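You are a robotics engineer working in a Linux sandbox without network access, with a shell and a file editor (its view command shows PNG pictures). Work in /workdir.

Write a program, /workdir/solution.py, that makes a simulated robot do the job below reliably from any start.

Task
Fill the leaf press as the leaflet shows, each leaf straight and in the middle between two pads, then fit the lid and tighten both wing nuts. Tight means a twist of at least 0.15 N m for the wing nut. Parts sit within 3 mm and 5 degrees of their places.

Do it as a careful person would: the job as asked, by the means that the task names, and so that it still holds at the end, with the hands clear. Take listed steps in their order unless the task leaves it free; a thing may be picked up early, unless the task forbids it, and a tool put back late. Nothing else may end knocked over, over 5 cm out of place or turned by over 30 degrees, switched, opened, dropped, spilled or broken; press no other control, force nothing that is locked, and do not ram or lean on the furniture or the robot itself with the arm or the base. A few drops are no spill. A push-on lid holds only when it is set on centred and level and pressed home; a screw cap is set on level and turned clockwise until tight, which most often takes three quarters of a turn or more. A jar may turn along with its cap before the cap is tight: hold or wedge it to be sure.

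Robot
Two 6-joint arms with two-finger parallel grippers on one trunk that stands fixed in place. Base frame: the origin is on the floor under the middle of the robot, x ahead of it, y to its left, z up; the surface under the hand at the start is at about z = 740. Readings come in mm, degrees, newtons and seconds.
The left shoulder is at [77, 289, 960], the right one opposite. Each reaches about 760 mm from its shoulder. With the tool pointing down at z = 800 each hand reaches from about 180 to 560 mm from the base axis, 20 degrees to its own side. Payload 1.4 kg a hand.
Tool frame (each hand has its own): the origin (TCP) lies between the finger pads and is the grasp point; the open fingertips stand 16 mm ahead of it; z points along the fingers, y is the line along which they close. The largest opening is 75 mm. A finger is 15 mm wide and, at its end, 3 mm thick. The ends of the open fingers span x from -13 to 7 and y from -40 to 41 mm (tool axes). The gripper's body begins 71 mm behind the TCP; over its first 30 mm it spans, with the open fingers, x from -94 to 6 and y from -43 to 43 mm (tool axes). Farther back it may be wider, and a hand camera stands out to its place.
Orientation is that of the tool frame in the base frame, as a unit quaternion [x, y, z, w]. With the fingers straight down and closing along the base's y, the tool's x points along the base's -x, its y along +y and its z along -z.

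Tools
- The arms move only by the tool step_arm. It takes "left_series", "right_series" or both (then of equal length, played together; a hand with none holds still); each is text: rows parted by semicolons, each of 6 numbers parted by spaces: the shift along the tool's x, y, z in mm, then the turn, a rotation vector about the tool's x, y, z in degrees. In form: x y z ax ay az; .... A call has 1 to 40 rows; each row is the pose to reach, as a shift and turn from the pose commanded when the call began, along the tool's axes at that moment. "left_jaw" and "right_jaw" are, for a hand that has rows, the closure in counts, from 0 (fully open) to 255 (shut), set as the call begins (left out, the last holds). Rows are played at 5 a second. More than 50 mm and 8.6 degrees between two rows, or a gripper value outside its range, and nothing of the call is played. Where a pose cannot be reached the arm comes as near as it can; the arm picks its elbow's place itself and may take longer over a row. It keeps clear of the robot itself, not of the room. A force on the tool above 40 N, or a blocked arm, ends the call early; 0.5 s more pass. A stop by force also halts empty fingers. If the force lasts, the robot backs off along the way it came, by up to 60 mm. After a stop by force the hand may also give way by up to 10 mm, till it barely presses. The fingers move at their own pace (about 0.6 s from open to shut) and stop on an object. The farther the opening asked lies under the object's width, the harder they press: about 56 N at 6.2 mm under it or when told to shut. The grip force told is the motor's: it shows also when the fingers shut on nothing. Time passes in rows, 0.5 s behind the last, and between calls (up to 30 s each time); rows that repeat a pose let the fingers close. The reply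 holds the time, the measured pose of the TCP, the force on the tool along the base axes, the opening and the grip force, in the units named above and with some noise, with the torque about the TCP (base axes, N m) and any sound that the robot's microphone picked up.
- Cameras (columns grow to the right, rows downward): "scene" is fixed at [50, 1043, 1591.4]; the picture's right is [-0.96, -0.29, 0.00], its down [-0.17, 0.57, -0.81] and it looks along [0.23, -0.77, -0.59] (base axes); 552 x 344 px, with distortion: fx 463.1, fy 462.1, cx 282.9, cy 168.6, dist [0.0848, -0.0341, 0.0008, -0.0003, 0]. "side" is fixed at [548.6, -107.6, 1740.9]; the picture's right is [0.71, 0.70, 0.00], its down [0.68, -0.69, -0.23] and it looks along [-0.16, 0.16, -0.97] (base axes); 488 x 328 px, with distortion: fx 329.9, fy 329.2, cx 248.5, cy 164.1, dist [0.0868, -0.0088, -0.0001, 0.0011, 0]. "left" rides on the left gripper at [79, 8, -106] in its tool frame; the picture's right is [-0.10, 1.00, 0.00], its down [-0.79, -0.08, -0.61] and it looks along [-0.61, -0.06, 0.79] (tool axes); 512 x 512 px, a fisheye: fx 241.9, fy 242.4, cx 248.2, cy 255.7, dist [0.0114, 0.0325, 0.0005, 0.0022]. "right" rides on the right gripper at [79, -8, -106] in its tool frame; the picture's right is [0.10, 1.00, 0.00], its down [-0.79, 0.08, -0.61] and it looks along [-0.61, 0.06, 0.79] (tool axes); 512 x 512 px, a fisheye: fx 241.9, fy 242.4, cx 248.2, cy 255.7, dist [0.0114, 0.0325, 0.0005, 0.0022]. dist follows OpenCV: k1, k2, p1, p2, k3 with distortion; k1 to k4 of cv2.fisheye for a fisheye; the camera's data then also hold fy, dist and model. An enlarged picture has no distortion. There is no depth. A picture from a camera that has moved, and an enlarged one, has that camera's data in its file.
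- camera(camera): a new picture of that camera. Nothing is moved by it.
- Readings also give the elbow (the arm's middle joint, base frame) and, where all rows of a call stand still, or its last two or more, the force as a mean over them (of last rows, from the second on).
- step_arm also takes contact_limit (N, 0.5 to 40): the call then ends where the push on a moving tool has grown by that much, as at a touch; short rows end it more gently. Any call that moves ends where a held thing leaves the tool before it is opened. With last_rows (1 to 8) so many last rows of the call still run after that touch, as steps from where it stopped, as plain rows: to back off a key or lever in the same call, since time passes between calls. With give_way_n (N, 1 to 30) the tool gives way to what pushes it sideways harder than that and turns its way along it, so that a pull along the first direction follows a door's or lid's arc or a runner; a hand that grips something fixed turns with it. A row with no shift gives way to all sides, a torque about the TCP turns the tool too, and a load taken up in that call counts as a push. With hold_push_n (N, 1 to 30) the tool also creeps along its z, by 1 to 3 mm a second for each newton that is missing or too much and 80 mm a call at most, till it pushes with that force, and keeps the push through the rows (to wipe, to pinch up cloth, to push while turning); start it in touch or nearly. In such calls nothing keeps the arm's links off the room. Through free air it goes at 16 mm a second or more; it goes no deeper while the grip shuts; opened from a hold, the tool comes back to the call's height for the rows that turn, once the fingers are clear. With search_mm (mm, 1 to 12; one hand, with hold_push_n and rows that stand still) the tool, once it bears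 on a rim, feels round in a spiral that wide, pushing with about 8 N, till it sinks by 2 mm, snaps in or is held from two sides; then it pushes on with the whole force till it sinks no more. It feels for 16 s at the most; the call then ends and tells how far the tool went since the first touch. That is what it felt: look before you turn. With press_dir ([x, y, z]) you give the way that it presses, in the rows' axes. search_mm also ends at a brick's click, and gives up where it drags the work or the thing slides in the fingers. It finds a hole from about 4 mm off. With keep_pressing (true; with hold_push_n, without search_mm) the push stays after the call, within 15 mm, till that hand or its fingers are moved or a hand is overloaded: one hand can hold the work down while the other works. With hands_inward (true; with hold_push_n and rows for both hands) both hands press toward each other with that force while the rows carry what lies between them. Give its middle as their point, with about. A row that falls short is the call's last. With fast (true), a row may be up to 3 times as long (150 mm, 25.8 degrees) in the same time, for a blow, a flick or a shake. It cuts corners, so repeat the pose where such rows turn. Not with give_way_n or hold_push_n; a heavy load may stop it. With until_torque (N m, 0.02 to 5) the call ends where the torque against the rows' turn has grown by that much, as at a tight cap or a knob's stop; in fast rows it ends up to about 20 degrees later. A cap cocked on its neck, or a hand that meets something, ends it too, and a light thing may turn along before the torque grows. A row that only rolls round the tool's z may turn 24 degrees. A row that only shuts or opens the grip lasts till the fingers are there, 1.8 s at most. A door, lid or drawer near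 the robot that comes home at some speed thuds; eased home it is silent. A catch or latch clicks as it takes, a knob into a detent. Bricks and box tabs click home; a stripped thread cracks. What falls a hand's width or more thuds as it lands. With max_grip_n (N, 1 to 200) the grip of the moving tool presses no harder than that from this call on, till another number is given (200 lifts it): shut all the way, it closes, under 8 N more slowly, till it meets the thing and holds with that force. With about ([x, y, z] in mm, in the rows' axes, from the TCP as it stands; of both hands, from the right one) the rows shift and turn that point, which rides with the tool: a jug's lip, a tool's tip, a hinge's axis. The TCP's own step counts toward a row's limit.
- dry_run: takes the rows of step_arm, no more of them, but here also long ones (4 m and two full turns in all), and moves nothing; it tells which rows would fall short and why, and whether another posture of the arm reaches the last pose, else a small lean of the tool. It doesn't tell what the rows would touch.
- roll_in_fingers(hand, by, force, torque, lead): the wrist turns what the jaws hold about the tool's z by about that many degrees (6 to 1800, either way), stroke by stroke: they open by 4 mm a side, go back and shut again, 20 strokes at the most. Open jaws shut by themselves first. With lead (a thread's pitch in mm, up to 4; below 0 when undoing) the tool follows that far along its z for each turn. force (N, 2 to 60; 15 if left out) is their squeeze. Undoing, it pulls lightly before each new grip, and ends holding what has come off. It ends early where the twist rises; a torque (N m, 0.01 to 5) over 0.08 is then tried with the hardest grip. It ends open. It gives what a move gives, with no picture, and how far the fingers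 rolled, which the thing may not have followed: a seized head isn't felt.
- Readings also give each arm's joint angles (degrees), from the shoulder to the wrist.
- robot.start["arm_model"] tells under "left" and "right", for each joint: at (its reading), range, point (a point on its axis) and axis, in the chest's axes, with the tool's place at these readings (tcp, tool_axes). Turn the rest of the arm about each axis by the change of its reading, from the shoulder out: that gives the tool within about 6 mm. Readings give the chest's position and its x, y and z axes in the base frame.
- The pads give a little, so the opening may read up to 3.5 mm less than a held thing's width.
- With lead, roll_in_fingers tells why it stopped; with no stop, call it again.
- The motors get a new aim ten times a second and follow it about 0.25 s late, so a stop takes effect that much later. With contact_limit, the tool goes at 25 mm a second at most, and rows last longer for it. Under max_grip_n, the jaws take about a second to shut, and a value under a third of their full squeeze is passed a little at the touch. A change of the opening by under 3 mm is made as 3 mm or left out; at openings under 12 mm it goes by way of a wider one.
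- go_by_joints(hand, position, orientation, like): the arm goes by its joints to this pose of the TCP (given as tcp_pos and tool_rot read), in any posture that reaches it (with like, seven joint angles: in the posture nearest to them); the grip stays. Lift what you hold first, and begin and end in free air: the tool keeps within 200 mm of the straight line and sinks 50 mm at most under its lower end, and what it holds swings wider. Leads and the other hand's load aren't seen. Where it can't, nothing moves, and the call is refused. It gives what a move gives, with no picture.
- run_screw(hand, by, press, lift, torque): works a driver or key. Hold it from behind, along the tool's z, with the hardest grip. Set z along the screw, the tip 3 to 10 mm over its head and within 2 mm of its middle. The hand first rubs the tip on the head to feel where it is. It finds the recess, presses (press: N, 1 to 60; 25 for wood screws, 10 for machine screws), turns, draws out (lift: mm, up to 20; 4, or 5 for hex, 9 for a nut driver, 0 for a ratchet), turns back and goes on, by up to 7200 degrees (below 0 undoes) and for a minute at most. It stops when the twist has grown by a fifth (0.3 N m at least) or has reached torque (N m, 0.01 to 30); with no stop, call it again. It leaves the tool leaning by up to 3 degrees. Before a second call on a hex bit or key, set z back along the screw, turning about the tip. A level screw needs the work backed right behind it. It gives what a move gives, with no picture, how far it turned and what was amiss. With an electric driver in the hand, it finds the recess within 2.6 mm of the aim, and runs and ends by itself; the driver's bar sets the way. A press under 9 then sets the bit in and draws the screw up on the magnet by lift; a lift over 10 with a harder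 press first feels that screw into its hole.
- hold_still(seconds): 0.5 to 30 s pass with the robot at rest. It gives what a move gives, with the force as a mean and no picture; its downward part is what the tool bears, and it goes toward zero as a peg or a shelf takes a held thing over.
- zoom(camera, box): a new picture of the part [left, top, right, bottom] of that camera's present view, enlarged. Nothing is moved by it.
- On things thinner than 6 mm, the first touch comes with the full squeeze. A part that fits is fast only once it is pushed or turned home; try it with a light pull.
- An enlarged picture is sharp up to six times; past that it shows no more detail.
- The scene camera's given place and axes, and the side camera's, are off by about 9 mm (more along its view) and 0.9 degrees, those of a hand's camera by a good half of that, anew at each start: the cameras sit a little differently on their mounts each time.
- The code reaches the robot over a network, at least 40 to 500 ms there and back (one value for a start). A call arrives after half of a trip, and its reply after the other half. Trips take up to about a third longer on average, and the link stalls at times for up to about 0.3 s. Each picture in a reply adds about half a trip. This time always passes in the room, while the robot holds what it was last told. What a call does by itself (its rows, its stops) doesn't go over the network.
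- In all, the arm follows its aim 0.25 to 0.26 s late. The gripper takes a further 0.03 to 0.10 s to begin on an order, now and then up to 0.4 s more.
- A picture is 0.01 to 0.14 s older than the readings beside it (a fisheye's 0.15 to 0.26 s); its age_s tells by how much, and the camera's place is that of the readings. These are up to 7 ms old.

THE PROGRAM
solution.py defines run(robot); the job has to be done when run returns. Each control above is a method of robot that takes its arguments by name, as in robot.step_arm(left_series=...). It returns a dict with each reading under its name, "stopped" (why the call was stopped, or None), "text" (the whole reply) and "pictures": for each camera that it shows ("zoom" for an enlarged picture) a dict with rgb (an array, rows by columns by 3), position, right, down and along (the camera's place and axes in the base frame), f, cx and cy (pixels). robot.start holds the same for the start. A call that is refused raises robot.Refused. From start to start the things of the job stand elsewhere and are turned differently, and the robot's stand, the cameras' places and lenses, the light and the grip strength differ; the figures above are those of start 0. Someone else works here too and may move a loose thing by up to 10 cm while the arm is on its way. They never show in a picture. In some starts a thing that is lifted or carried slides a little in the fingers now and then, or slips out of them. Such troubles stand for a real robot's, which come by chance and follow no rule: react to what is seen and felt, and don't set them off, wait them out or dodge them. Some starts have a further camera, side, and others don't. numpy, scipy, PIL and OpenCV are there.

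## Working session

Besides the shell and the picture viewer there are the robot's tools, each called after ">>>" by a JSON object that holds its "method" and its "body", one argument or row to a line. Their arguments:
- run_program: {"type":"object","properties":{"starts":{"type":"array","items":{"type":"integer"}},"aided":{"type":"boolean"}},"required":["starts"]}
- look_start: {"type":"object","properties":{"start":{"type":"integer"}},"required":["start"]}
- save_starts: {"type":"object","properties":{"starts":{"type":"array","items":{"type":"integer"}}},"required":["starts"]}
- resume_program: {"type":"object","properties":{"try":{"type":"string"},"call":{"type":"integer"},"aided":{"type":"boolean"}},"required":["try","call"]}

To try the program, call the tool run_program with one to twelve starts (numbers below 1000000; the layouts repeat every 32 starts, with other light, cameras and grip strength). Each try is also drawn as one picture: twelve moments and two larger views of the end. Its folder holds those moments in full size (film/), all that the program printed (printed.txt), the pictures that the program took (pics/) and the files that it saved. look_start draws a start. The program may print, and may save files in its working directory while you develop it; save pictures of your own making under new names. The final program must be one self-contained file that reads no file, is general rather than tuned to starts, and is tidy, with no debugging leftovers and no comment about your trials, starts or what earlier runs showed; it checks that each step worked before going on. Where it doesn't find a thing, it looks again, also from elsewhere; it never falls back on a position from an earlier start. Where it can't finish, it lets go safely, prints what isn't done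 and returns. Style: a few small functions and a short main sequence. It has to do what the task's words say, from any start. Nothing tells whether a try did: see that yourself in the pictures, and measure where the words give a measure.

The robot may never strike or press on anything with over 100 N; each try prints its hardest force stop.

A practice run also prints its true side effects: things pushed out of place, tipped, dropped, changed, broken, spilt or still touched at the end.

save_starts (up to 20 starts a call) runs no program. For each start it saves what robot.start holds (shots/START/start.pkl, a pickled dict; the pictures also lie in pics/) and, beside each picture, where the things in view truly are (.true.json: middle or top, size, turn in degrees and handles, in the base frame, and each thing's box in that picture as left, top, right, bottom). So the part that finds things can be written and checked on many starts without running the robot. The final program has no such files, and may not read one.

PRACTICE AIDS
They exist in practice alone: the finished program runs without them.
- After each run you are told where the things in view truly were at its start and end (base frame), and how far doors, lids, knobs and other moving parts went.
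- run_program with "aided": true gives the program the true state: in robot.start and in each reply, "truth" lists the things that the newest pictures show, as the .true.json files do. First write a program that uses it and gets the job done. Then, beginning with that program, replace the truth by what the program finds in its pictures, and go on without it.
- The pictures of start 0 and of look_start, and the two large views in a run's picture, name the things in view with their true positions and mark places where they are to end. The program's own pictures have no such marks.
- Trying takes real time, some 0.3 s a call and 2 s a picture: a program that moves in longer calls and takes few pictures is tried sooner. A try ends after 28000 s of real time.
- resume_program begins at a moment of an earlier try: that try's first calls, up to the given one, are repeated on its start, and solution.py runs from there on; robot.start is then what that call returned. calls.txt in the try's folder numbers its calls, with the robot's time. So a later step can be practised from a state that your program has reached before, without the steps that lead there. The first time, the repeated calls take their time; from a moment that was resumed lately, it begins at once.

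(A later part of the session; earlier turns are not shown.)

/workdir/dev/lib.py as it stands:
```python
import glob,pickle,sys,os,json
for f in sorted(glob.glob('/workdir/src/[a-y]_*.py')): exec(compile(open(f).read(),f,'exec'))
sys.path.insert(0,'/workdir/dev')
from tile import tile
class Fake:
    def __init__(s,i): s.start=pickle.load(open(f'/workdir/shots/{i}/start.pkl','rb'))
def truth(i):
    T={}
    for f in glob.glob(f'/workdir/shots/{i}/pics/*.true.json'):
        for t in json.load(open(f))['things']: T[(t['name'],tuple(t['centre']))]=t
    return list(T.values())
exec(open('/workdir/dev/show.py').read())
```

```bash
cd /workdir; cat src/g_nuts.py src/z_main.py; cat dev/trace.py; cat dev/mk.sh
```

```text
# ---------------------------------------------------------------- where the press stands

HUB_GRIP = 2.5
"""How far above a nut's underside the fingertips hold its hub."""
NUT_IN_HAND = (3, 1, 4, 1, 4, 3)
AROUND_WINGS = 54.0
SEATING_TRIES = [(0, 0), (2.4, 0), (-2.4, 0), (0, -2.4), (0, 2.2), (4.4, -1), (-4.4, -1), (0, 0)]
PITCH, TIGHT = 1.0, 0.25
SNUG_TURNS = 5.0
"""How far the first nut is run down before the second follows, so that the lid stays level."""


def own_end(press, arm):
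    """Where along the press the bolt on this arm's side stands."""
    return np.sign(press[1, 0]) * arm.sign * BOLT_X


def can_turn(arm, press, end, room=SCANT):
    """Whether this arm can give a nut on that bolt more than half a turn."""
    tip = carry(press, [end, 0, BOLT_TOP])
    return arm.reaches(*[tips_at(*tip + 24 * UP, arm.bearing(tip) + yaw) for yaw in (100, 45, 0, -45, -90)], room=room)


def steadying_hand(press, arm, heights, least_room=SCANT):
    """How this arm can hold its own end of the press, base and all, leaning away from the other end, or None."""
    end = press @ turn(z=90 + 90 * np.sign(press[1, 0]) * arm.sign)
    for room, tilt in product((AMPLE, least_room), (48, 45, 42)):
        hand = end @ tips_at(9 - HALF_LENGTH, 0, 1, 0, tilt)
        if clears(hand, heights) and arm.reaches(hand, shift(z=70) @ hand, room=room):
            return hand
    return None


def suits(cell, press, room=AMPLE):
    """Whether both arms reach the press, and each can turn the nut on its side while the other holds on."""
    full = cell.layers == LAYERS
    heights = cell.chart.heights() if full else np.full(AREA.shape[:2], TABLE)
    if abs(press[1, 0]) < 0.6 or not (full or all(arm.distance(press[:3, 3]) < 490 for arm in cell.arms)):
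        return False
    return all(can_turn(arm, press, own_end(press, arm), room) and steadying_hand(press, arm, heights, room) is not None
               for arm in cell.arms)


def press_places(cell):
    """Bare places for the press, the best first. It is best across the table and between the arms."""
    places = cell.chart.places(HALF_LENGTH, HALF_WIDTH, range(0, 180, 10))
    ends = BOLT_X * np.c_[np.cos(np.radians(places[:, 2])), np.sin(np.radians(places[:, 2]))]
    bolts, middles = ([norm(places[:, :2] + share * arm.sign * ends - arm.pivots[0, :2], axis=1) for arm in cell.arms]
                      for share in (1, 0))
    common = 0.05 * norm(places[:, :2] - cell.press[:2, 3], axis=1) - 2.5 * np.minimum(places[:, 3], 45)
    common += np.maximum(np.max(middles, axis=0) - 440, 0) + np.maximum(270 - places[:, 0], 0)
    across = np.maximum(abs(np.array(bolts) - 350) - 70, 0).sum(0) + np.maximum(abs(places[:, 2] - 90) - 15, 0)
    best = [level(x, y, TABLE + FEET, yaw) for x, y, yaw, _ in places[np.argsort(common + across)[:40]]]
    best = [T for T in best if suits(cell, T)][:8]
    if cell.layers != LAYERS:
        best += [level(x, y, TABLE + FEET, yaw) for x, y, yaw, _ in places[np.argsort(common)[:8]]]
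    return best


def place_press(cell):
    """Moves the press, if need be, to where both arms can work on it."""
    if suits(cell, cell.press, SCANT if cell.layers else AMPLE):
        return
    cell.survey()
    cell.check_press(cell.nearest_arm(cell.press[:3, 3]))
    plan = plan_move(cell, BASE, cell.press, [T @ turn(z=flip) for T in press_places(cell) for flip in (0, 180)])
    if plan is None:
        raise Trouble("there is no room for the press within reach of both hands")
    arm, grasp, goal = plan
    held = pick(cell, arm, BASE, cell.press, grasp)
    if held is None:
        raise Trouble("the press has been moved")
    set_down(arm, shift(z=0.5) @ goal @ inv(held), OPEN)
    cell.press = goal
    cell.check_press(arm)
    if apart(cell.press, goal) > 10:
        raise Trouble("the press is not where it was put")


# ---------------------------------------------------------------- loose nuts

def sight_nut(cell, arm, place, margin=25):
    """Looks closely at a loose nut that may be at this place. Returns its pose or None."""
    hiding = [cylinder(end, 22, FULL, BOLT_TOP + 22) for end in cell.nuts]
    if place[2] < TABLE + FULL / 2:
        hiding.append(box(HALF_LENGTH + 2, HALF_WIDTH + 2, 0, FULL))
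    view = arm.look_closely(place + box(20, 20, 0, 20), margin, [carry(cell.press, piece) for piece in hiding])
    found = fit_nut(view, place)
    on_bolt = min(apart(found.pose, cell.press @ shift(end)) for end in ENDS) < 5
    return found.pose if found.score > 0.75 and not on_bolt else None


def middle_of(nut):
    """The place under a nut on what bears it, which is the table or the lid."""
    x, y, z = carry(nut, [0, 0, 10])
    return np.array([x, y, TABLE if z < TABLE + 35 else TABLE + FEET + FULL])


def nut_candidates(cell, hint):
    """Places on the table and the lid where a loose nut may lie, each with an arm that sees it and a margin."""
    if hint is not None:
        arm = cell.use(cell.nearest_arm(hint))
        arm.face(hint, 110)
        yield arm, hint, 35
    for side in (0, 1):
        for arm, view in cell.lookouts(side):
            for place in spot_nuts(view, cell.press):
                yield arm, place, 25
        arm = cell.nearest_arm(cell.press[:3, 3])
        cell.check_press(arm)
        for x in (-40, 0, 40):
            yield arm, carry(cell.press, [x, 0, FULL]), 35


def locate_nut(cell, hint):
    for arm, place, margin in nut_candidates(cell, hint):
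        nut = sight_nut(cell, arm, place, margin)
        if nut is not None:
            return nut
    raise Trouble("no loose wing nut is to be seen")


def is_upright(nut):
    return tilt_of(nut) < 20


def nut_hand(nut, heading, tilt):
    """The hand that takes a loose nut, with the lowest corner of its fingertips beside the nut's middle."""
    x, y, _ = carry(nut, [0, 0, 13])
    z = lowest(nut, NUT.points) + (HUB_GRIP if is_upright(nut) else 0.6)
    ahead = 5.75 * np.cos(np.radians(tilt)) * np.clip(tilt / 30, -1, 1)
    return level(x, y, z, heading) @ tips_at(ahead, 0, 0, 0, tilt)


def can_take(arm, hand, heights):
    return clears(hand, heights) and arm.can_grasp(hand)


def hub_grasps(nut, arms, heights):
    """Those of these arms, each with a heading, that can take a standing nut from straight above."""
    ways = product(arms, (yaw_of(nut), yaw_of(nut) + 180)) if is_upright(nut) else ()
    return [(arm, heading) for arm, heading in ways if can_take(arm, nut_hand(nut, heading, 0), heights)]


def uprighting_grasps(nut):
    """Heading and tilt of a hand that holds a lying nut by its wing tips, and the tilt that stands it up."""
    top = np.degrees(np.arctan2(nut[1, 2], nut[0, 2]))
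    return [] if is_upright(nut) else [(top + 180, 47, -40), (top + 180, 47, -37), (top, -30, 56), (top, -30, 53)]


def plain_grasps(nut):
    """The same for a hand that only carries a nut."""
    return [(yaw_of(nut) + skew + quarter, tilt, tilt)
            for skew in (0, -22, 22, 45) for tilt in (0, 20, 35, 47) for quarter in (0, 180, 90, 270)]


def nut_plans(cell, nut, turners):
    """Ways to take a nut, the best first: arm, heading, tilt and the hand that puts it down again, if it has to.

    A nut is put down where one of the arms that are to turn it is nearer to taking it by its hub.
    """
    heights = cell.chart.heights(cell.press)
    for arm, heading in hub_grasps(nut, turners, heights):
        yield arm, heading, 0, None
    places = cell.chart.places(15, 15, [0], cell.press)
    reach = np.min([abs(norm(places[:, :2] - arm.pivots[0, :2], axis=1) - 380) for arm in turners], axis=0)
    cost = np.maximum(reach, 50) + 0.15 * norm(places[:, :2] - nut[:2, 3], axis=1) - 3 * np.minimum(places[:, 3], 40)
    places = places[np.argsort(cost)][:400, :2]
    places = places[np.sort(np.unique(places // 40, axis=0, return_index=True)[1])]
    for (heading, tilt, put_tilt), arm in product(uprighting_grasps(nut) + plain_grasps(nut), cell.arms):
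        hand = nut_hand(nut, heading, tilt)
        if not can_take(arm, hand, heights):
            continue
        for place, yaw in product(places, (0, -40, 40, -75, 75, -100, 100)):
            put = hand_at(*place, TABLE, arm.bearing(place) + yaw, put_tilt)
            put = shift(z=TABLE - 1.5 - lowest(put @ inv(hand) @ nut, NUT.points)) @ put
            then = put @ inv(hand) @ nut
            if tilt != put_tilt:
                then = level(*then[:2, 3], TABLE, yaw_of(then))
            if can_take(arm, put, heights) and is_handy(cell, then, turners, heights):
                yield arm, heading, tilt, put
                break


def is_handy(cell, nut, turners, heights):
    if is_upright(nut):
        return bool(hub_grasps(nut, turners, heights))
    return any(can_take(arm, nut_hand(nut, heading, tilt), heights)
               for (heading, tilt, _), arm in product(uprighting_grasps(nut)[:1], cell.arms))


def grip_nut(cell, arm, nut, heading, tilt, width):
    """Takes a nut that was seen at this pose. Returns its pose in the hand, or None if it has been moved."""
    cell.use(arm).travel(arm.over(nut_hand(nut, heading, tilt), 40), width)
    seen = sight_nut(cell, arm, middle_of(nut))
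    if seen is None or is_upright(seen) != is_upright(nut):
        return None
    turned = wrap(yaw_of(seen) - yaw_of(nut), 180 if is_upright(nut) else 360)
    if norm(middle_of(seen) - middle_of(nut)) > 18 or abs(turned) > 10:
        return None
    arm.settle(nut_hand(seen, heading + turned, tilt), within=0.8, tries=3)
    held = inv(arm.pose) @ seen
    arm.take(30, carry(held, NUT.points))
    arm.rise(30)
    if arm.width < 4:
        raise Trouble("the wing nut is not between the fingers")
    return held


def fetch_nut(cell, turners):
    """Takes a nut upright by its hub with one of these arms. Returns that arm and the nut's pose in its hand.

    Each way of taking it gets two chances before the next best one is tried.
    """
    hint = None
    for _ in range(9):
        nut = locate_nut(cell, hint)
        plans, hint = list(islice(nut_plans(cell, nut, turners), cell.misses // 2 + 1)), middle_of(nut)
        if not plans:
            raise Trouble("a wing nut lies where it cannot be taken")
        arm, heading, tilt, put = plans[-1]
        cell.misses += 1
        held = grip_nut(cell, arm, nut, heading, tilt, 32 if put is None else AROUND_WINGS)
        if held is None:
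            continue
        cell.misses = 0
        if put is None:
            return arm, arm.measure_load(NUT, held, spread=NUT_IN_HAND)
        arm.travel(arm.over(put, 12))
        arm.settle(put, tries=1)
        arm.release(arm.width + 16)
        arm.rise(40)
        hint = middle_of(put @ held)
    raise Trouble("no wing nut can be taken by its hub")


# ---------------------------------------------------------------- nuts on the bolts

def turn_about(arm, point, degrees, sink=0.0, step=7.0, **options):
    """Turns the hand about the upright line through a point. Returns why it stopped, or None."""
    start, q, postures = arm.pose, arm.q, []
    for share in np.linspace(0, 1, int(abs(degrees) / step) + 2)[1:]:
        q = arm.posture(shift(*point) @ level(0, 0, -sink * share, degrees * share) @ shift(*-point) @ start, q, 0.3)
        postures.append(q)
    arm.aim = arm.q
    return arm.play(postures + postures[-1:], **options)


def sight_upright_nut(arm, place, yaw=0.0):
    """The pose of a nut that should be on its bolt near this place."""
    found = fit_nut(arm.look_closely(place + box(20, 20, 0, 20), margin=16), place, yaw)
    if found.score < 0.7 or tilt_of(found.pose) > 7 or norm(found.pose[:2, 3] - place[:2]) > 20:
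        raise Trouble("a wing nut is not on its bolt")
    return flattened(found.pose, 6 * UP)


def seat_nut(arm, hand, held):
    """Sets the nut in the hand into the start of the thread, for which the hand should be about at this pose.

    A first touch with the nut's rim tells how high the tip is, and so how far along its line of sight the camera
    misjudged the nut. On the thread the nut sits lower than that.
    """
    on_rim = arm.land(hand @ shift(0, 4.5, -7))
    sight = held[:3, 3] - arm.mount[:3, 3]
    hand = hand @ shift(*sight / sight[2] * (hand[2, 3] - on_rim))
    for x, y in SEATING_TRIES:
        if arm.land(hand @ shift(x, y, -3.5)) < on_rim - 1:
            break


def start_nut(cell, arm, held, end):
    """Sets the nut in the hand on a bolt, gives it a first half turn and lets go."""
    def hand(height):
        tip = carry(cell.press, [end, 0, BOLT_TOP + height])
        return level(*tip, arm.bearing(tip) + 92 + yaw_of(DOWN @ held)) @ inv(held)

    for attempt in range(4):
        before = cell.press
        cell.use(arm).travel(hand(24) @ shift(-20), height=CRUISE + 20)
        arm.settle(hand(16) @ shift(-20), tries=1)
        if cell.sight_press(arm) is None:
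            cell.find_press()
        elif apart(cell.press, before) < 10:
            break
        if attempt == 3 or not can_turn(arm, cell.press, end):
            raise Trouble("the press has been moved")
    held = arm.measure_load(NUT, held, spread=NUT_IN_HAND)
    seat_nut(arm, hand(0), held)
    turn_about(arm, (arm.pose @ held)[:3, 3], -184, sink=2.5)
    arm.release(AROUND_WINGS)
    arm.rise(32)


def nut_place(cell, end):
    """Where the nut on this bolt should be after the turns that it has made."""
    return carry(cell.press, [end, 0, max(BOLT_TOP - 2 - PITCH * cell.nuts[end], FULL - 3)])


def check_nut(cell, arm, end):
    """Makes sure that a nut stands on this bolt. A doubt is settled from other sides."""
    for yaw in (-80, 0, 70):
        cell.use(arm).face(carry(cell.press, [0.6 * end, 0, FULL]), 75, yaw)
        if cell.sight_press(arm) is None:
            cell.check_press(arm)
        place = nut_place(cell, end)
        with suppress(Trouble):
            if norm(sight_upright_nut(arm, place)[:3, 3] - place) < 9:
                return
    del cell.nuts[end]
    raise Trouble("a wing nut did not stay on its bolt")


def add_nuts(cell):
    """Fetches one nut after the other and starts each on a bare bolt."""
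    while len(cell.nuts) < len(ENDS):
        place_press(cell)
        ways = [(arm, end) for end, arm in product(ENDS, cell.arms)
                if end not in cell.nuts and can_turn(arm, cell.press, end)]
        arm, held = fetch_nut(cell, [arm for arm, _ in ways])
        end = max((end for turner, end in ways if turner is arm), key=lambda end: end * own_end(cell.press, arm))
        start_nut(cell, arm, held, end)
        cell.nuts[end] = 0.0
        check_nut(cell, arm, end)


def steady(cell, arm):
    """Holds the press by this arm's end. If the other hand holds it, that lets go only then."""
    if cell.steadying is not cell.other(arm):
        cell.use(arm)
    for _ in range(3):
        hand = steadying_hand(cell.press, arm, cell.chart.heights())
        if hand is None:
            break
        grasp = inv(cell.press) @ hand
        arm.travel(shift(z=70) @ hand, OPEN, height=CRUISE + 35)
        far_part = shift(-np.sign(grasp[0, 3]) * 30)
        found = cell.fit_stack(arm, hidden=[carry(cell.press @ far_part, box(60, 45, FULL, FULL + 1))])[1]
        if found.score < 0.5 or apart(found.pose, cell.press) > 20:
            cell.check_press(arm)
            continue
        hand = flattened(found.pose, np.array([grasp[0, 3], 0, FULL])) @ grasp
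        arm.slide(shift(z=6) @ hand)
        arm.settle(hand, within=1.0, tries=2)
        arm.grip(20)
        if abs(arm.width - 55) < 4:
            cell.let_go(cell.other(arm))
            cell.steadying, cell.parked = arm, set()
            return
        arm.release()
        arm.rise(70)
    raise Trouble("the press cannot be held")


def stroke_start(arm, nut):
    """The hand that takes a nut on its bolt with as much clockwise travel as it can, and that travel."""
    bearing = arm.bearing(nut[:3, 3])
    start = min(wrap(yaw_of(nut) - bearing - 28, 180) + 28, 104)
    return tips_at(*nut[:3, 3] + (HUB_GRIP + 0.8) * UP, bearing + start), start + 94


def stroke(cell, arm, end, nut):
    """Grips the nut's hub and turns it by up to half a turn. Returns about where it then is, or None if it is tight."""
    bearing = arm.bearing(nut[:3, 3])
    swing = wrap(yaw_of(stroke_start(arm, nut)[0] @ DOWN) - bearing) - wrap(yaw_of(arm.pose @ DOWN) - bearing)
    turn_about(arm, nut[:3, 3], swing, step=16, fast=True)
    nut = sight_upright_nut(arm, nut[:3, 3], yaw_of(nut))
    hand, travel = stroke_start(arm, nut)
    arm.settle(hand, within=2.0, tries=2)
    arm.grip(45)
    if abs(arm.width - 2 * HUB_RADIUS) > 4:
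        raise Trouble("the fingers are not on the wing nut's hub")
    held, stops = inv(arm.pose) @ nut, 0
    while travel > 15 and stops < 2:
        before = yaw_of(arm.pose)
        stopped = turn_about(arm, nut[:3, 3], -travel, PITCH * travel / 360, until_torque=TIGHT)
        turned = (before - yaw_of(arm.pose) + 30) % 360 - 30
        cell.nuts[end] += turned / 360
        if stopped and "torque" not in stopped:
            raise Trouble(f"the {arm.side} hand was stopped as it turned a nut: {stopped}")
        travel, stops = travel - turned if stopped else 0, (stops if turned < 25 else 0) + bool(stopped)
    nut = flattened(arm.pose @ held)
    arm.release(AROUND_WINGS)
    return None if stops == 2 else nut


def screw_down(cell, arm, end, turns):
    """Turns the nut at one end until it has made so many turns or is tight, while the other hand holds the press."""
    steady(cell, cell.other(arm))
    place = nut_place(cell, end)
    arm.travel(tips_at(*place + 32 * UP, arm.bearing(place)), AROUND_WINGS, height=CRUISE + 20)
    nut = sight_upright_nut(arm, place)
    for _ in range(28):
        nut = stroke(cell, arm, end, nut)
        if nut is None or cell.nuts[end] > turns:
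            return arm.rise(40)
    raise Trouble("a wing nut does not get tight")


def tighten(cell, end, turns=np.inf):
    """Screws a nut down. If that fails because it has come off, the next try begins by putting it on again."""
    add_nuts(cell)
    place_press(cell)
    arm = next(arm for arm in cell.arms if own_end(cell.press, arm) == end)
    try:
        screw_down(cell, arm, end, turns)
    except Trouble:
        empty_hands(cell)
        check_nut(cell, arm, end)
        raise


def fill_and_close(cell):
    for arm in cell.arms:
        persist(Cell.align_camera, cell, arm)
    persist(Cell.find_press, cell, tries=2)
    persist(Cell.calibrate, cell, 4)
    persist(Cell.survey, cell)
    persist(place_press, cell)
    persist(Cell.calibrate, cell, 6)
    persist(free_the_leaves, cell)
    for kind in LAYERS:
        persist(add_layer, cell, kind)
    persist(add_nuts, cell, tries=8)
    first, second = cell.nuts
    persist(tighten, cell, first, SNUG_TURNS)
    persist(tighten, cell, second)
    persist(tighten, cell, first)


def run(robot):
    cell = Cell(robot)
    try:
        fill_and_close(cell)
    except Trouble as trouble:
        print(f"Not done, because {trouble}.")
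        empty_hands(cell)
    for arm in sorted(cell.arms, key=lambda arm: arm is cell.steadying):
        with suppress(Trouble):
            cell.park(arm)

import pickle,time,sys,re
np.set_printoptions(suppress=True,linewidth=190,precision=2)
NOW=[0.0,0]
def P(T): return 'None' if T is None else '(%.1f %.1f %.1f y%.1f t%.1f)'%(*T[:3,3],yaw_of(T),tilt_of(T))
_print=print
def log(*a):
    with open('log.txt','a') as f: _print('[%.0f p%d]'%tuple(NOW),*a,file=f)
def print(*a): log(*a); _print('[%.0f]'%NOW[0],' '.join(map(str,a))[:110])
def after(owner,name,report):
    f=owner[name] if isinstance(owner,dict) else getattr(owner,name)
    def g(*a,**k):
        try: r=f(*a,**k)
        except Trouble as e:
            if not getattr(e,'told',0): log('TROUBLE in',name,':',e); e.told=1
            raise
        s=report(r,*a,**k)
        if s: log(name,s)
        return r
    g.__name__=name
    owner.__setitem__(name,g) if isinstance(owner,dict) else setattr(owner,name,g)
LAST=[None,0,0]
def _bf(r,view,shape,guesses,spread,*a,**k):
    if not k.get('keep') and (LAST[0] is None or LAST[1]!=NOW[1] or LAST[2] is not shape or r.score>LAST[0].score): LAST[:]=r,NOW[1],shape
    with open('fits.pkl','ab') as f: pickle.dump(dict(n=NOW[1],lens={k:v for k,v in view.lens.items() if k!='rgb'},camera=view.camera,blind=np.packbits(view.blind),shape=vars(shape),guess=guesses[0],spread=spread,pose=r.pose,matched=r.matched,score=r.score),f)
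after(globals(),'best_fit',_bf)
def _note(r,arm,reply,*a):
    NOW[0]=reply['t']
    if reply.get('stopped'): return arm.side+' STOP '+reply['stopped'][:150]
    x=[l[:200] for l in reply.get('text','').split('\n') if re.search('sound|heard|microphone|note|thud|click|crack',l)]
    if x: return str(x)
after(Arm,'note',_note)
def _pic(r,*a,**k): NOW[1]+=1
after(Arm,'look',_pic); after(Arm,'look_closely',_pic)
def sc(): f=LAST[0]; return 's%.2f r%.2f post%.2f hole%.2f'%(f.score,f.roughness,f.share('post'),f.share('hole'))
after(Cell,'sight',lambda r,c,arm,kind,g,*a,**k:f'{arm.side} {kind.name} {P(g)} -> {P(r)} {sc()}')
BL=[None]
def _fb(r,view,top,h,ends):
    BL[0]=r; _bf(r,view,Shape("pad",posts=bolts(h,ends)),[r.pose],None,keep=1)
after(globals(),'fit_bolts',_fb)
def _sp(r,c,arm,*a,**k):
    b,BL[0]=BL[0],None
    return f'{arm.side} {"MISSED" if r is None else P(c.press)} top{P(LAST[0].pose)} s{LAST[0].score:.2f} '+('post%.2f'%LAST[0].share('post') if b is None else 'bolts %.2f tip%.2f off%s'%(b.score,b.share('tip'),to_six(inv(b.pose)@LAST[0].pose)[[0,1,2,5]].round(1)))
after(Cell,'sight_press',_sp)
after(Arm,'find_fingers',lambda r,arm:f'{arm.side} {to_six(r.pose)} {r.score:.2f}')
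after(Arm,'measure_load',lambda r,arm,shape,g,*a,**k:f'{to_six(inv(g)@r)} w{arm.width} {sc()}')
G=globals()
after(G,'plan_move',lambda r,c,kind,pose,goals,*a,**k:f'{kind.name} {P(pose)} '+('NONE' if r is None else f'{r[0].side} at{r[1][0,3]:.0f} tilt{np.degrees(np.arctan2(r[1][0,2],-r[1][2,2])):.0f} -> {P(r[2])}'))
after(G,'pick',lambda r,c,arm,kind,*a:f'{kind.name} '+('MOVED' if r is None else f'w{arm.width}'))
after(G,'rake',lambda r,c,kind,pose:f'{kind.name} {P(pose)} -> {P(r)}')
after(G,'misplaced',lambda r,c,arm,kind,flip,**k:f'{kind.name} {"OK" if r is None else "BAD"} {to_six(inv(c.press@turn(z=flip)@shift(z=c.filling))@LAST[0].pose)} {sc()}')
for n in ('thread_on','add_nuts','screw_down','look_past_load','place_press','fetch','steady','start_nut','fetch_nut','empty_hands'): after(G,n,lambda r,*a,**k:None)
after(G,'sight_nut',lambda r,c,arm,p,*a,**k:f'{arm.side} {p[:2]} -> {P(r)}')
after(G,'sight_upright_nut',lambda r,arm,p,*a:f'{arm.side} {P(r)} off {(r[:3,3]-p).round(1)} s{LAST[0].score:.2f}')
after(Cell,'fit_stack',lambda r,c,arm,*a,**k:f'{arm.side} {P(LAST[0].pose)} s{LAST[0].score:.2f}' if k else None)
after(Arm,'travel',lambda r,arm,T,*a,**k:f'{arm.side} off {(arm.pose[:3,3]-T[:3,3]).round(1)} q{arm.q.round()}' if norm(arm.pose[:3,3]-T[:3,3])>8 else None)
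after(G,'check_nut',lambda r,c,arm,e:f'{arm.side} {e} OK')
after(G,'side_view_error',lambda r,*a:str(to_six(r)[[0,1,2,5]].round(1)))
after(G,'stroke',lambda r,c,arm,e,n:f'{arm.side} turns {c.nuts[e]:.2f} {"TIGHT" if r is None else P(r)}')
after(G,'lay_leaf',lambda r,c,arm,kind,held,flip:f'before release {to_six(inv(c.press@turn(z=flip)@shift(z=c.filling))@LAST[0].pose).round(1)}')
after(G,'grip_nut',lambda r,c,arm,nut,h,t,*a,**k:f'{arm.side} rel{wrap(h-yaw_of(nut)):.0f} tilt{t} '+('MOVED' if r is None else f'w{arm.width}'))
after(G,'turn_about',lambda r,arm,p,deg,*a,**k:f'{arm.side} {deg:.0f} yaw{yaw_of(arm.pose@DOWN):.0f} F{arm.force} M{arm.moment} w{arm.width}' if deg<0 else None)

CALLS=[0]
def count_calls(robot):
    class R:
        start=robot.start; Refused=robot.Refused
        def __getattr__(s,n):
            f=getattr(robot,n)
            def g(*a,**k):
                r=f(*a,**k); CALLS[0]+=1; R.last=r
                if 'truth' in r and r['truth']: R.truth=r['truth']
                return r
            return g
    return R()
def freeze(cell):
    K=[BASE,LID,BLOTTER,RED,YELLOW,GREEN]
    d=dict(vars(cell)); arms=cell.arms
    st=dict(arms=[{k:v for k,v in vars(a).items() if k not in('robot','reply','lens')} for a in arms],marks=cell.calibration.marks,
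        sightings=[(arms.index(s[0]),*s[1:]) for s in cell.calibration.sightings],bare=np.packbits(cell.chart.bare),steep=(cell.chart.steepness*100).astype(np.uint8),
        layers=[K.index(k) for k in cell.layers],parked=[arms.index(a) for a in cell.parked],steadying=None if cell.steadying is None else arms.index(cell.steadying),
        rest={k:v for k,v in d.items() if k not in('arms','left','right','calibration','chart','layers','parked','steadying')},now=list(NOW),calls=CALLS[0])
    return st
def thaw(robot,st):
    K=[BASE,LID,BLOTTER,RED,YELLOW,GREEN]
    cell=Cell.__new__(Cell); arms=[]
    for d in st['arms']:
        a=Arm.__new__(Arm); vars(a).update(d); a.robot=robot; arms.append(a); a.lens=robot.camera(camera=a.side)['pictures'][a.side]; NOW[1]+=1
    cell.arms=cell.left,cell.right=tuple(arms); cell.calibration=Calibration(cell.arms); cell.calibration.marks=st['marks']
    cell.calibration.sightings=[(arms[s[0]],*s[1:]) for s in st['sightings']]; cell.chart=Chart()
    cell.chart.bare=np.unpackbits(st['bare'])[:cell.chart.bare.size].reshape(cell.chart.bare.shape)>0; cell.chart.steepness=st['steep']/100
    cell.layers=[K[i] for i in st['layers']]; cell.parked={arms[i] for i in st['parked']}; cell.steadying=None if st['steadying'] is None else arms[st['steadying']]
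    cell.misses=0; cell.lost=None; vars(cell).update(st['rest']); CALLS[0]+=st['calls']; return cell
def show_truth(cell,names=('press','pad','leaf','lid','nut')):
    R=cell.left.robot
    if 'truth' not in R.start or not cell.layers: return
    r=R.camera(camera='scene'); NOW[1]+=1
    ts=[t for t in r['truth'] if norm(np.array(t['centre'][:2])-cell.press[:2,3])<100]
    b=[t for t in ts if t['name']=='press base']
    if not b: return
    B=level(*b[0]['centre'],b[0]['yaw']); s='base %s y%.0f |'%(b[0]['centre'][:2],b[0]['yaw'])
    for t in sorted(ts,key=lambda t:t['centre'][2]):
        if t is not b[0] and any(n in t['name'] for n in names):
            x,y,_=carry(inv(B),t['centre']); s+=' %s(%.1f %.1f %.0f y%.0f%s)'%({'blotting':'p','press':'LID'}.get(t['name'].split()[0],t['name'][:3].upper()),x,y,t['centre'][2],wrap(t['yaw']-b[0]['yaw'],180),' t%.0f'%t['tilt'] if t.get('tilt') else '')
    log('  T',s)
after(G,'stroke',lambda r,c,*a:show_truth(c))
after(G,'steady',lambda r,c,*a:show_truth(c))
def _persist(r,step,cell,*a,**k):
    show_truth(cell)
    pickle.dump(freeze(cell),open('state_%d.pkl'%CALLS[0],'wb')); return f'== DONE {step.__name__} {getattr(a[0],"name","") if a else ""} call {CALLS[0]} cpu {time.process_time():.0f}'
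after(G,'persist',_persist)
_init=Cell.__init__
Cell.__init__=lambda s,robot:_init(s,count_calls(robot))
after(Arm,'land',lambda r,arm,T:f'{arm.side} from {T[2,3]:.1f} got {r:.1f} lateral {(inv(T)@arm.pose)[:2,3].round(1)} F{arm.force}')
after(G,'seat_nut',lambda r,arm,hand,held:f'{arm.side} at {(inv(hand)@arm.pose)[:3,3].round(1)}')
#!/bin/bash
cd /workdir; cat src/[a-y]_*.py "$@" > solution.py; python3 -m py_compile solution.py && rm -rf __pycache__
```

```bash
cd /workdir; grep -h "left the tool" runs/039*/log.txt | head -5; grep -h "^\[.*misplaced" runs/03[5-9]*/log.txt | awk '{$1="";$2="";print}' | sort -k2,2 | awk '{print}' | grep -v leaf | sed 's/\[ */[/' | head -90
```

```text
[665 p120] note left STOP stopped in row 2 (left hand): the held thing left the tool; the commanded pose is now the measured one
[665 p120] TROUBLE in travel : the left arm was stopped: stopped in row 2 (left hand): the held thing left the tool; the commanded pose is now the measured one
[665 p120] Trying again, because the left arm was stopped: stopped in row 2 (left hand): the held thing left the tool; the commanded pose is now the measured one.
[398 p78] note left STOP stopped in row 4 (left hand): the held thing left the tool; the commanded pose is now the measured one
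[398 p78] TROUBLE in fetch : the left arm was stopped: stopped in row 4 (left hand): the held thing left the tool; the commanded pose is now the measured one
  misplaced lid OK [0.02 0.77 0.79 0.44 0.29 -0.07] s0.95 r0.12 post0.00 hole0.50
  misplaced lid OK [1.02 1.06 1.18 -0.19 1.18 0.25] s0.95 r0.18 post0.00 hole0.38
  misplaced lid OK [1.86 -0.67 1.59 -0.09 0.6 -0. ] s0.98 r0.11 post0.00 hole0.12
  misplaced lid OK [-0.42 0.05 0.63 0.29 0.18 -0.04] s0.97 r0.09 post0.00 hole0.38
  misplaced lid OK [-0.49 0.25 1.88 0.28 0.24 0.46] s0.93 r0.18 post0.00 hole0.25
  misplaced lid OK [-0.68 1.38 0.82 -0.04 -0.06 -0.65] s0.97 r0.10 post0.00 hole0.38
  misplaced lid OK [-0.77 -0.18 1.26 -0.04 -0.38 -0.78] s0.98 r0.10 post0.00 hole0.62
  misplaced lid OK [-1.01 0.12 0.28 -0.04 0.38 0.07] s0.99 r0.06 post0.00 hole0.00
  misplaced lid OK [-1.3 -0.96 0.97 0.08 0.06 0.39] s1.00 r0.04 post0.00 hole0.12
  misplaced lid OK [-1.32 0.36 1.38 0.35 0.18 -0.01] s1.00 r0.08 post0.00 hole0.00
  misplaced lid OK [-1.34 1.04 -0.07 0.21 -0.14 -0.14] s0.90 r0.16 post0.00 hole0.25
  misplaced lid OK [-1.51 0.24 1.45 0.13 0.2 0.29] s0.89 r0.20 post0.00 hole0.00
  misplaced lid OK [-1.51 0.99 1.13 0.33 0.23 0.05] s1.00 r0.07 post0.00 hole0.00
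  misplaced lid OK [-1.59 0.91 1.41 0.63 -0.78 0.37] s0.98 r0.12 post0.00 hole0.00
  misplaced lid OK [-1.84 0.17 1.72 0.19 0.32 0.73] s0.96 r0.12 post0.00 hole0.38
  misplaced lid OK [-2.48 -0.6 1.49 0.21 -0.3 1.15] s0.94 r0.10 post0.00 hole0.25
  misplaced pad OK [-0. 0.25 -15.97 0.05 -0.58 -0.19] s0.99 r0.13 post0.00 hole0.00
  misplaced pad OK [-0.03 -0.34 -23.35 0.26 -0.52 -0.01] s0.99 r0.06 post0.00 hole0.00
  misplaced pad OK [-0.15 0.43 -16.63 0.36 0.22 179.81] s0.99 r0.08 post0.00 hole0.00
  misplaced pad OK [-0.27 0.35 -16.45 0.58 0.09 -179.96] s0.99 r0.08 post0.00 hole0.00
  misplaced pad OK [-0.29 0.22 -22.96 0.42 0.21 -179.86] s0.99 r0.08 post0.00 hole0.00
  misplaced pad OK [-0.32 -0.19 -24.35 0.39 0.18 180. ] s0.99 r0.07 post0.00 hole0.00
  misplaced pad OK [-0.42 -0.89 -29.53 0.93 0.19 -179.51] s0.99 r0.10 post0.00 hole0.00
  misplaced pad OK [-0.43 -0.83 -29.74 -0.94 0.2 179.15] s0.99 r0.07 post0.00 hole0.00
  misplaced pad OK [-0.44 -0.71 -29.19 0.88 0.41 179.87] s0.99 r0.18 post0.00 hole0.00
  misplaced pad OK [-0.46 0.47 -16.77 -0.15 0.06 -179.75] s0.99 r0.06 post0.00 hole0.00
  misplaced pad OK [-0.52 -0.43 -23.85 -0.21 0.03 -179.69] s0.99 r0.06 post0.00 hole0.00
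  misplaced pad OK [-0.52 -0.86 -16.64 0.07 -0.04 179.98] s0.99 r0.05 post0.00 hole0.00
  misplaced pad OK [-0.65 1.08 -16.98 0.21 -0.45 -0.08] s1.00 r0.09 post0.00 hole0.00
  misplaced pad OK [-0.7 -0.35 -29.51 -0.46 -0.06 -179.87] s0.99 r0.08 post0.00 hole0.00
  misplaced pad OK [-0.76 0.41 -29.76 -0.25 -0.31 179.99] s0.99 r0.06 post0.00 hole0.00
  misplaced pad OK [-0.78 -0.97 -30.38 0.32 0.22 179.88] s0.99 r0.12 post0.00 hole0.00
  misplaced pad OK [-0.82 -0.44 -22.48 0.27 -0.35 -0.02] s0.99 r0.07 post0.00 hole0.00
  misplaced pad OK [-0.83 -0.16 -15.05 1.55 0.33 179.81] s0.99 r0.12 post0.00 hole0.00
  misplaced pad OK [-0.84 0.08 -24.33 -0.23 0.02 -179.96] s0.99 r0.07 post0.00 hole0.00
  misplaced pad OK [-0.87 -0.35 -29.38 -0.14 0.03 179.92] s0.99 r0.11 post0.00 hole0.00
  misplaced pad OK [-0.89 0.11 -23.33 0.36 0.07 179.97] s0.99 r0.08 post0.00 hole0.00
  misplaced pad OK [-1.02 0.01 -23.59 -0.29 0.15 -179.83] s1.00 r0.05 post0.00 hole0.00
  misplaced pad OK [-1.07 0.18 -29.85 -0.23 -0.01 -179.68] s0.99 r0.09 post0.00 hole0.00
  misplaced pad OK [-1.11 1.15 -21.91 0.22 0.07 -179.86] s0.99 r0.07 post0.00 hole0.00
  misplaced pad OK [-1.12 -7.58 -24.4 0.31 -0.59 -7.69] s0.99 r0.08 post0.00 hole0.00
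  misplaced pad OK [-1.22 0.31 -29.29 -0.21 -0.07 179.73] s1.00 r0.08 post0.00 hole0.00
  misplaced pad OK [-1.33 -1.94 -27.84 -1.09 -0.47 -178.92] s0.99 r0.15 post0.00 hole0.00
  misplaced pad OK [-1.4 -0.9 -14.53 0.15 0.07 179.71] s0.99 r0.07 post0.00 hole0.00
  misplaced pad OK [-1.53 1.16 -23.36 0.03 0.29 -0.31] s1.00 r0.05 post0.00 hole0.00
  misplaced pad OK [-1.62 0.33 -16.82 -0.1 0.27 0.24] s0.99 r0.05 post0.00 hole0.00
  misplaced pad OK [-1.63 -0.44 -15.58 -1.47 -0.46 -179.97] s1.00 r0.07 post0.00 hole0.00
  misplaced pad OK [-1.64 0.52 -23.08 -0.52 -0.03 -179.85] s1.00 r0.07 post0.00 hole0.00
  misplaced pad OK [-1.86 -0.14 -29.88 -0.01 0.37 -0.18] s0.98 r0.07 post0.00 hole0.00
  misplaced pad OK [-2.06 -0.86 -21.34 2.03 0.62 179.72] s0.99 r0.16 post0.00 hole0.00
  misplaced pad OK [0.09 -0.74 -16.73 -0.68 -0.03 -179.93] s0.99 r0.07 post0.00 hole0.00
  misplaced pad OK [0.09 -0.78 -17.05 -0.26 -0.34 -179.96] s0.99 r0.07 post0.00 hole0.00
  misplaced pad OK [0.15 0.82 -23.15 0.16 -0.33 0.11] s0.99 r0.07 post0.00 hole0.00
  misplaced pad OK [0.24 -0.58 -30.42 0.32 -0.02 179.71] s0.99 r0.07 post0.00 hole0.00
  misplaced pad OK [0.37 0.86 -29.9 0.09 -0.2 -0.01] s0.99 r0.07 post0.00 hole0.00
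  misplaced pad OK [0.4 0.49 -16.62 0.25 -0.09 0.02] s0.99 r0.08 post0.00 hole0.00
  misplaced pad OK [0.41 -0.83 -28.66 0.01 0.03 0.04] s0.98 r0.16 post0.00 hole0.00
  misplaced pad OK [0.46 -0.17 1.94 0.11 -0.22 -0.12] s0.96 r0.08 post0.00 hole0.00
  misplaced pad OK [0.47 -0.97 -30.25 0.09 -0.26 0.07] s0.99 r0.09 post0.00 hole0.00
  misplaced pad OK [0.56 1.45 -23.24 0.24 -0.25 0.01] s0.99 r0.07 post0.00 hole0.00
  misplaced pad OK [0.57 1.05 2.13 0.2 -0.47 -0. ] s0.98 r0.06 post0.00 hole0.00
  misplaced pad OK [0.62 0.82 -16.55 0.26 -0.31 -0.08] s0.99 r0.07 post0.00 hole0.00
  misplaced pad OK [0.72 0.39 -22.93 -0.05 0.92 -0.04] s0.99 r0.11 post0.00 hole0.00
  misplaced pad OK [0.82 0.3 -16.7 0.29 -0.39 0.05] s0.99 r0.08 post0.00 hole0.00
  misplaced pad OK [1.06 0.17 -18.03 0.01 0.47 -0.01] s0.98 r0.08 post0.00 hole0.00
  misplaced pad OK [1.08 0.45 -22.87 0.1 -0.27 -0.21] s0.99 r0.10 post0.00 hole0.00
  misplaced pad OK [1.1 0.21 0.84 0.17 -0.43 0.17] s0.98 r0.10 post0.00 hole0.00
  misplaced pad OK [1.3 1.27 -30. 0.16 -0.23 -0.05] s0.99 r0.07 post0.00 hole0.00
  misplaced pad OK [1.49 0.42 -16.55 0.1 -0.3 0.15] s0.99 r0.08 post0.00 hole0.00
  misplaced pad OK [2.25 0.66 -28.07 0.29 -1.29 -0.06] s0.98 r0.18 post0.00 hole0.00
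  misplaced pad OK [-0.06 0.38 2.02 0.41 -0.28 0.03] s0.96 r0.10 post0.00 hole0.00
  misplaced pad OK [-0.1 0.87 1.71 0.16 0.33 -0.05] s0.97 r0.07 post0.00 hole0.00
  misplaced pad OK [-0.14 0.18 2.22 0.09 -0.08 -0.36] s0.96 r0.10 post0.00 hole0.00
  misplaced pad OK [-0.2 0.48 1.98 -0.03 -0.27 -0.36] s0.96 r0.12 post0.00 hole0.00
  misplaced pad OK [-0.2 1.04 2.02 0.3 -0.36 0.03] s0.98 r0.08 post0.00 hole0.00
  misplaced pad OK [-0.24 1.01 2.01 0.51 -0.25 0.1 ] s0.97 r0.08 post0.00 hole0.00
  misplaced pad OK [-0.37 0.07 4.45 0.14 -0.27 -0.12] s0.95 r0.12 post0.00 hole0.00
  misplaced pad OK [-0.51 -0.03 1.21 0.11 -0.05 0.11] s0.97 r0.10 post0.00 hole0.00
  misplaced pad OK [-0.51 0.31 1.83 0.21 -0.29 -0.24] s0.95 r0.09 post0.00 hole0.00
  misplaced pad OK [-0.58 0.62 1.98 0.36 -0.21 0.01] s0.98 r0.07 post0.00 hole0.00
  misplaced pad OK [-0.74 0.49 2.6 0.1 0.63 -0.13] s0.97 r0.07 post0.00 hole0.00
  misplaced pad OK [-0.8 -0.46 1.48 0.06 0.43 -0.04] s0.96 r0.09 post0.00 hole0.00
  misplaced pad OK [-0.82 -0.57 1.98 0.09 -0.29 -0.03] s0.96 r0.08 post0.00 hole0.00
  misplaced pad OK [-1.36 -1.05 1.88 0.1 -0.31 -0.13] s0.94 r0.13 post0.00 hole0.00
  misplaced pad OK [-1.73 -0.78 1.88 -0.09 0.51 0.06] s0.94 r0.10 post0.00 hole0.00
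```

```bash
cd /workdir; grep -n -E "land|seat_nut|check_nut|TROUBLE" runs/039_start66/log.txt | head -60; echo; for r in runs/039*; do echo $r $(grep -E " land |seat_nut" $r/log.txt | awk '/land/{n++} /seat_nut/{printf "%d ", n; n=0}'); done
```

```text
169:[738 p123] land left from 822.7 got 818.9 lateral [ 1.1 -0.1] F[-1.4  2.1  0. ]
170:[751 p123] land left from 822.4 got 818.9 lateral [ 0.5 -0.7] F[-1.8  0.4 -0.1]
171:[764 p123] land left from 822.3 got 818.7 lateral [ 0.6 -1.1] F[-0.5  1.  -1.4]
172:[778 p123] land left from 822.4 got 818.6 lateral [ 0.7 -1.3] F[-0.8  0.4  0. ]
173:[788 p123] land left from 822.3 got 818.4 lateral [ 0.3 -0.6] F[-0.9  0.2 -0.2]
174:[802 p123] land left from 822.4 got 818.8 lateral [-0.4 -0.2] F[ 1.8 -0.5  0.2]
175:[813 p123] land left from 822.3 got 818.5 lateral [ 0.6 -0.6] F[-0.4  0.4 -0.6]
176:[826 p123] land left from 822.4 got 818.9 lateral [0.3 0. ] F[-1.1  2.2 -0.7]
177:[840 p123] land left from 822.4 got 818.6 lateral [0.1 0.2] F[-1.3  0.5 -0.5]
178:[840 p123] seat_nut left at [ 2.2  0.4 -3.8]
181:[851 p125] TROUBLE in sight_upright_nut : a wing nut is not on its bolt
183:[856 p127] TROUBLE in sight_upright_nut : a wing nut is not on its bolt
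185:[860 p129] TROUBLE in sight_upright_nut : a wing nut is not on its bolt
186:[860 p129] TROUBLE in check_nut : a wing nut did not stay on its bolt
283:[1147 p232] TROUBLE in fetch_nut : no wing nut can be taken by its hub
385:[1456 p341] TROUBLE in fetch_nut : no wing nut can be taken by its hub
488:[1796 p451] TROUBLE in fetch_nut : no wing nut can be taken by its hub
592:[2111 p562] TROUBLE in fetch_nut : no wing nut can be taken by its hub
691:[2430 p668] TROUBLE in fetch_nut : no wing nut can be taken by its hub
794:[2746 p778] TROUBLE in fetch_nut : no wing nut can be taken by its hub
893:[3058 p884] TROUBLE in fetch_nut : no wing nut can be taken by its hub

runs/039_start54 2 2
runs/039_start55 2 4
runs/039_start56 2 2
runs/039_start57 9
runs/039_start58 2 2
runs/039_start59 2 2
runs/039_start60
runs/039_start62 2
runs/039_start63
runs/039_start66 9
runs/039_start81
runs/039_start83 2 2
```

```bash
cd /workdir; grep -n -B8 -A3 -E "misplaced pad OK \[-1.12 -7.58" runs/03[5-9]*/log.txt | cut -c1-220; sed -n 160,182p runs/039_start66/log.txt | cut -c1-220; grep -n -B6 -A16 -m1 " land " runs/039_start57/log.txt | cut -c1-220
```

```text
[654 p117] sight_nut left [543.13 -39.1 ] -> (541.8 -35.8 742.7 y109.6 t1.7)
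[670 p118] sight_nut right [541.94 -36.05] -> (547.0 -40.0 738.0 y109.4 t0.7)
[683 p118] grip_nut right rel-90 tilt20 w37.6
[704 p119] sight_nut left [440.24 102.25] -> (443.2 98.3 741.8 y135.7 t1.8)
[707 p120] sight_nut left [443.49  98.18] -> (442.1 97.7 741.3 y135.9 t1.0)
[720 p120] grip_nut left rel-180 tilt0 w13.9
[720 p121] measure_load [-0.52  0.19 -0.45  0.91 -0.08 -0.21] w13.9 s1.00 r0.12 post0.00 hole0.00
[728 p122] sight_press left (377.3 -25.3 741.0 y106.7 t0.0) top(374.6 -23.2 743.4 y106.5 t1.4) s0.98 bolts 0.90 tip0.84 off[ 2.1  1.6  4.3 -0.2]
[728 p123] measure_load [0.03 0.01 0.12 0.18 0.06 0.1 ] w13.9 s0.99 r0.14 post0.00 hole0.00
[738 p123] land left from 822.7 got 818.9 lateral [ 1.1 -0.1] F[-1.4  2.1  0. ]
[751 p123] land left from 822.4 got 818.9 lateral [ 0.5 -0.7] F[-1.8  0.4 -0.1]
[764 p123] land left from 822.3 got 818.7 lateral [ 0.6 -1.1] F[-0.5  1.  -1.4]
[778 p123] land left from 822.4 got 818.6 lateral [ 0.7 -1.3] F[-0.8  0.4  0. ]
[788 p123] land left from 822.3 got 818.4 lateral [ 0.3 -0.6] F[-0.9  0.2 -0.2]
[802 p123] land left from 822.4 got 818.8 lateral [-0.4 -0.2] F[ 1.8 -0.5  0.2]
[813 p123] land left from 822.3 got 818.5 lateral [ 0.6 -0.6] F[-0.4  0.4 -0.6]
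[826 p123] land left from 822.4 got 818.9 lateral [0.3 0. ] F[-1.1  2.2 -0.7]
[840 p123] land left from 822.4 got 818.6 lateral [0.1 0.2] F[-1.3  0.5 -0.5]
[840 p123] seat_nut left at [ 2.2  0.4 -3.8]
[846 p123] turn_about left -184 yaw-133 F[ 0.6 -0.2  2.5] M[0.02 0.02 0.02] w13.9
[851 p124] sight_press left (377.3 -23.7 742.0 y106.4 t0.0) top(377.3 -23.5 744.3 y106.4 t0.2) s1.00 bolts 0.00 tip0.00 off[ 0.2 -0.1  2.3 -0. ]
[851 p125] TROUBLE in sight_upright_nut : a wing nut is not on its bolt
[856 p126] sight_press left (380.0 -27.8 742.0 y105.6 t0.0) top(376.2 -23.8 744.1 y106.7 t1.4) s0.99 bolts 0.62 tip0.63 off[4.1 1.2 1.3 0. ]
181-[827 p150] sight_nut right [ 491.66 -281.08] -> (491.9 -288.2 743.5 y-7.7 t2.4)
182-[830 p151] sight_nut right [ 492.36 -288.1 ] -> (491.4 -288.2 742.5 y172.2 t2.0)
183-[842 p151] grip_nut right rel0 tilt0 w13.9
184-[842 p152] measure_load [-1.84 -1.    0.68  0.27  0.57 -0.43] w13.9 s0.97 r0.13 post0.00 hole0.00
185-[852 p153] sight_press right (392.4 44.9 742.0 y112.5 t0.0) top(392.5 44.5 744.2 y112.5 t0.5) s0.99 bolts 0.00 tip0.00 off[-0.4  0.1  2.2 -0. ]
186-[852 p154] measure_load [-0.48 -0.14 -0.99 -0.17 -0.15  0.13] w13.9 s1.00 r0.10 post0.00 hole0.00
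187:[867 p154] land right from 822.6 got 818.0 lateral [-1.3 -1.8] F[ 2.6  1.7 -0.4]
188-[878 p154] land right from 821.4 got 817.4 lateral [ 0.8 -0.3] F[-1.7 -1.1  0. ]
189-[891 p154] land right from 821.4 got 817.5 lateral [0.4 2.4] F[-0.9 -0.7 -0.4]
190-[904 p154] land right from 821.5 got 817.8 lateral [ 0.1 -1.1] F[-0.2  0.1  0.2]
191-[917 p154] land right from 821.4 got 817.7 lateral [ 0.2 -1.4] F[ 1.4  1.1 -0.3]
192-[930 p154] land right from 821.5 got 817.7 lateral [-0.3 -0.4] F[ 0.8 -0.2 -0.3]
193-[943 p154] land right from 821.3 got 817.4 lateral [ 0.1 -1.3] F[ 2.7  2.1 -0.6]
194-[956 p154] land right from 821.5 got 817.7 lateral [-0.1 -0.4] F[-0.9 -0.7  0.3]
195-[969 p154] land right from 821.4 got 817.4 lateral [ 0.1 -0.1] F[-0.4  0.5 -0.8]
196-[969 p154] seat_nut right at [ 1.8 -0.2 -2.6]
197-[976 p154] turn_about right -184 yaw-53 F[0.8 0.8 0.8] M[-0.1   0.06  0.05] w13.9
198-[980 p155] sight_press right (392.6 43.5 742.0 y113.6 t0.0) top(391.6 43.6 744.0 y113.6 t1.2) s0.99 bolts 0.00 tip0.00 off[0.5 0.8 2.  0. ]
199-[980 p156] sight_upright_nut right (416.3 -14.7 799.4 y128.0 t0.0) off [-2.7  2.3  3.2] s0.31
200-[980 p156] check_nut right -66.0 OK
201-[990 p158] sight_nut left [ 296.33 -463.42] -> None
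202-[990 p159] sight_nut left [665.92 196.62] -> (671.6 186.0 751.2 y175.7 t115.3)
203-[997 p160] sight_nut left [672.27 195.03] -> (670.7 186.1 745.8 y175.9 t116.4)
```

```bash
cd /workdir; grep -n -B7 -A3 -E "misplaced pad OK .*-7\.58" runs/03[5-9]*/log.txt | cut -c1-220; sed -n 1,60p dev/fits.py; ls runs/039_start57/pics | sed -n 150,158p
```

```text
runs/039_start66/log.txt-97-[412 p75] pick pad w55.6
runs/039_start66/log.txt-98-[414 p76] measure_load [ 0.75  0.82  2.62  0.1  -0.41 -0.18] w55.6 s0.99 r0.06 post0.00 hole1.00
runs/039_start66/log.txt-99-[419 p77] sight_press left (378.9 -22.5 742.5 y107.1 t0.0) top(378.2 -23.7 743.4 y106.8 t0.4) s0.99 bolts 0.95 tip0.89 off[-0.7  1.   0.8 -0.2]
runs/039_start66/log.txt-100-[419 p77] side_view_error [ 0.4  2.1 -0.7 -0.5]
runs/039_start66/log.txt-101-[422 p78] measure_load [ 0.03  0.04  0.04  0.05  0.01 -0.  ] w55.6 s0.97 r0.09 post0.00 hole0.96
runs/039_start66/log.txt-102-[437 p79] measure_load [ 0.04 -0.01 -0.03  0.16  0.08  0.02] w55.6 s0.97 r0.08 post0.00 hole0.92
runs/039_start66/log.txt-103-[442 p80] sight_press left (368.0 -25.4 741.8 y114.2 t0.0) top(375.4 -23.3 742.4 y106.5 t0.7) s0.99 bolts 0.98 tip1.00 off[ 0.2  1.   2.4 -0.1]
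runs/039_start66/log.txt:104:[442 p80] misplaced pad OK [ -1.12  -7.58 -24.4    0.31  -0.59  -7.69] s0.99 r0.08 post0.00 hole0.00
runs/039_start66/log.txt-105-[442 p80] persist == DONE add_layer pad call 220 cpu 21
runs/039_start66/log.txt-106-[452 p82] sight right green leaf (286.0 -200.0 748.0 y78.0 t0.0) -> (286.7 -200.5 754.7 y-103.7 t0.0) s0.95 r0.19 post0.00 hole0.00
runs/039_start66/log.txt-107-[452 p82] plan_move green leaf (286.7 -200.5 754.7 y-103.7 t0.0) right at-6 tilt0 -> (368.0 -25.4 771.3 y114.2 t0.0)
exec(open('/workdir/dev/lib.py').read())
def load_fits(d):
    pics=[p for p in sorted(glob.glob(d+'/pics/*.png'),key=lambda p:int(os.path.basename(p).split('_')[0])) if int(os.path.basename(p).split('_')[0])>0]
    out=[]
    with open(d+'/fits.pkl','rb') as f:
        while 1:
            try: r=pickle.load(f)
            except EOFError: break
            r['file']=pics[r['n']-1] if r['n']<=len(pics) else None; out.append(r)
    return out,pics
def view_of(r):
    rgb=cv2.imread(r['file'])[...,::-1]; v=View(dict(r['lens'],rgb=rgb),r['camera']); v.blind=np.unpackbits(r['blind'])[:rgb.shape[0]*rgb.shape[1]].reshape(rgb.shape[:2])
    sh=Shape(**{k:x for k,x in r['shape'].items() if k not in ('points','spacing')}); return v,sh
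if __name__=='__main__':
    d=glob.glob('/workdir/runs/%s*'%sys.argv[1])[0]; F,pics=load_fits(d); ims=[]
    for n in map(int,sys.argv[2:]):
        rs=[r for r in F if r['n']==n]; im=None
        if not rs: im=cv2.imread(pics[n-1])
        for mat in dict.fromkeys(r['shape']['material'] for r in rs):
            r=max((r for r in rs if r['shape']['material']==mat),key=lambda r:r['score']); v,sh=view_of(r); f=Fit(r['pose'],r['matched']); im=show(v,sh,f,im)
        cv2.putText(im,'p%d'%n,(4,20),0,.7,(0,255,255),2); ims.append(im)
    k=len(ims); tile(ims,'/workdir/view/t.png',min(k,3 if k<7 else 4),1.0 if k<3 else .8 if k<7 else .6)
1050_right.png
1051_zoom.json
1051_zoom.png
1054_zoom.json
1054_zoom.png
1055_zoom.json
1055_zoom.png
1056_zoom.json
1056_zoom.png
```

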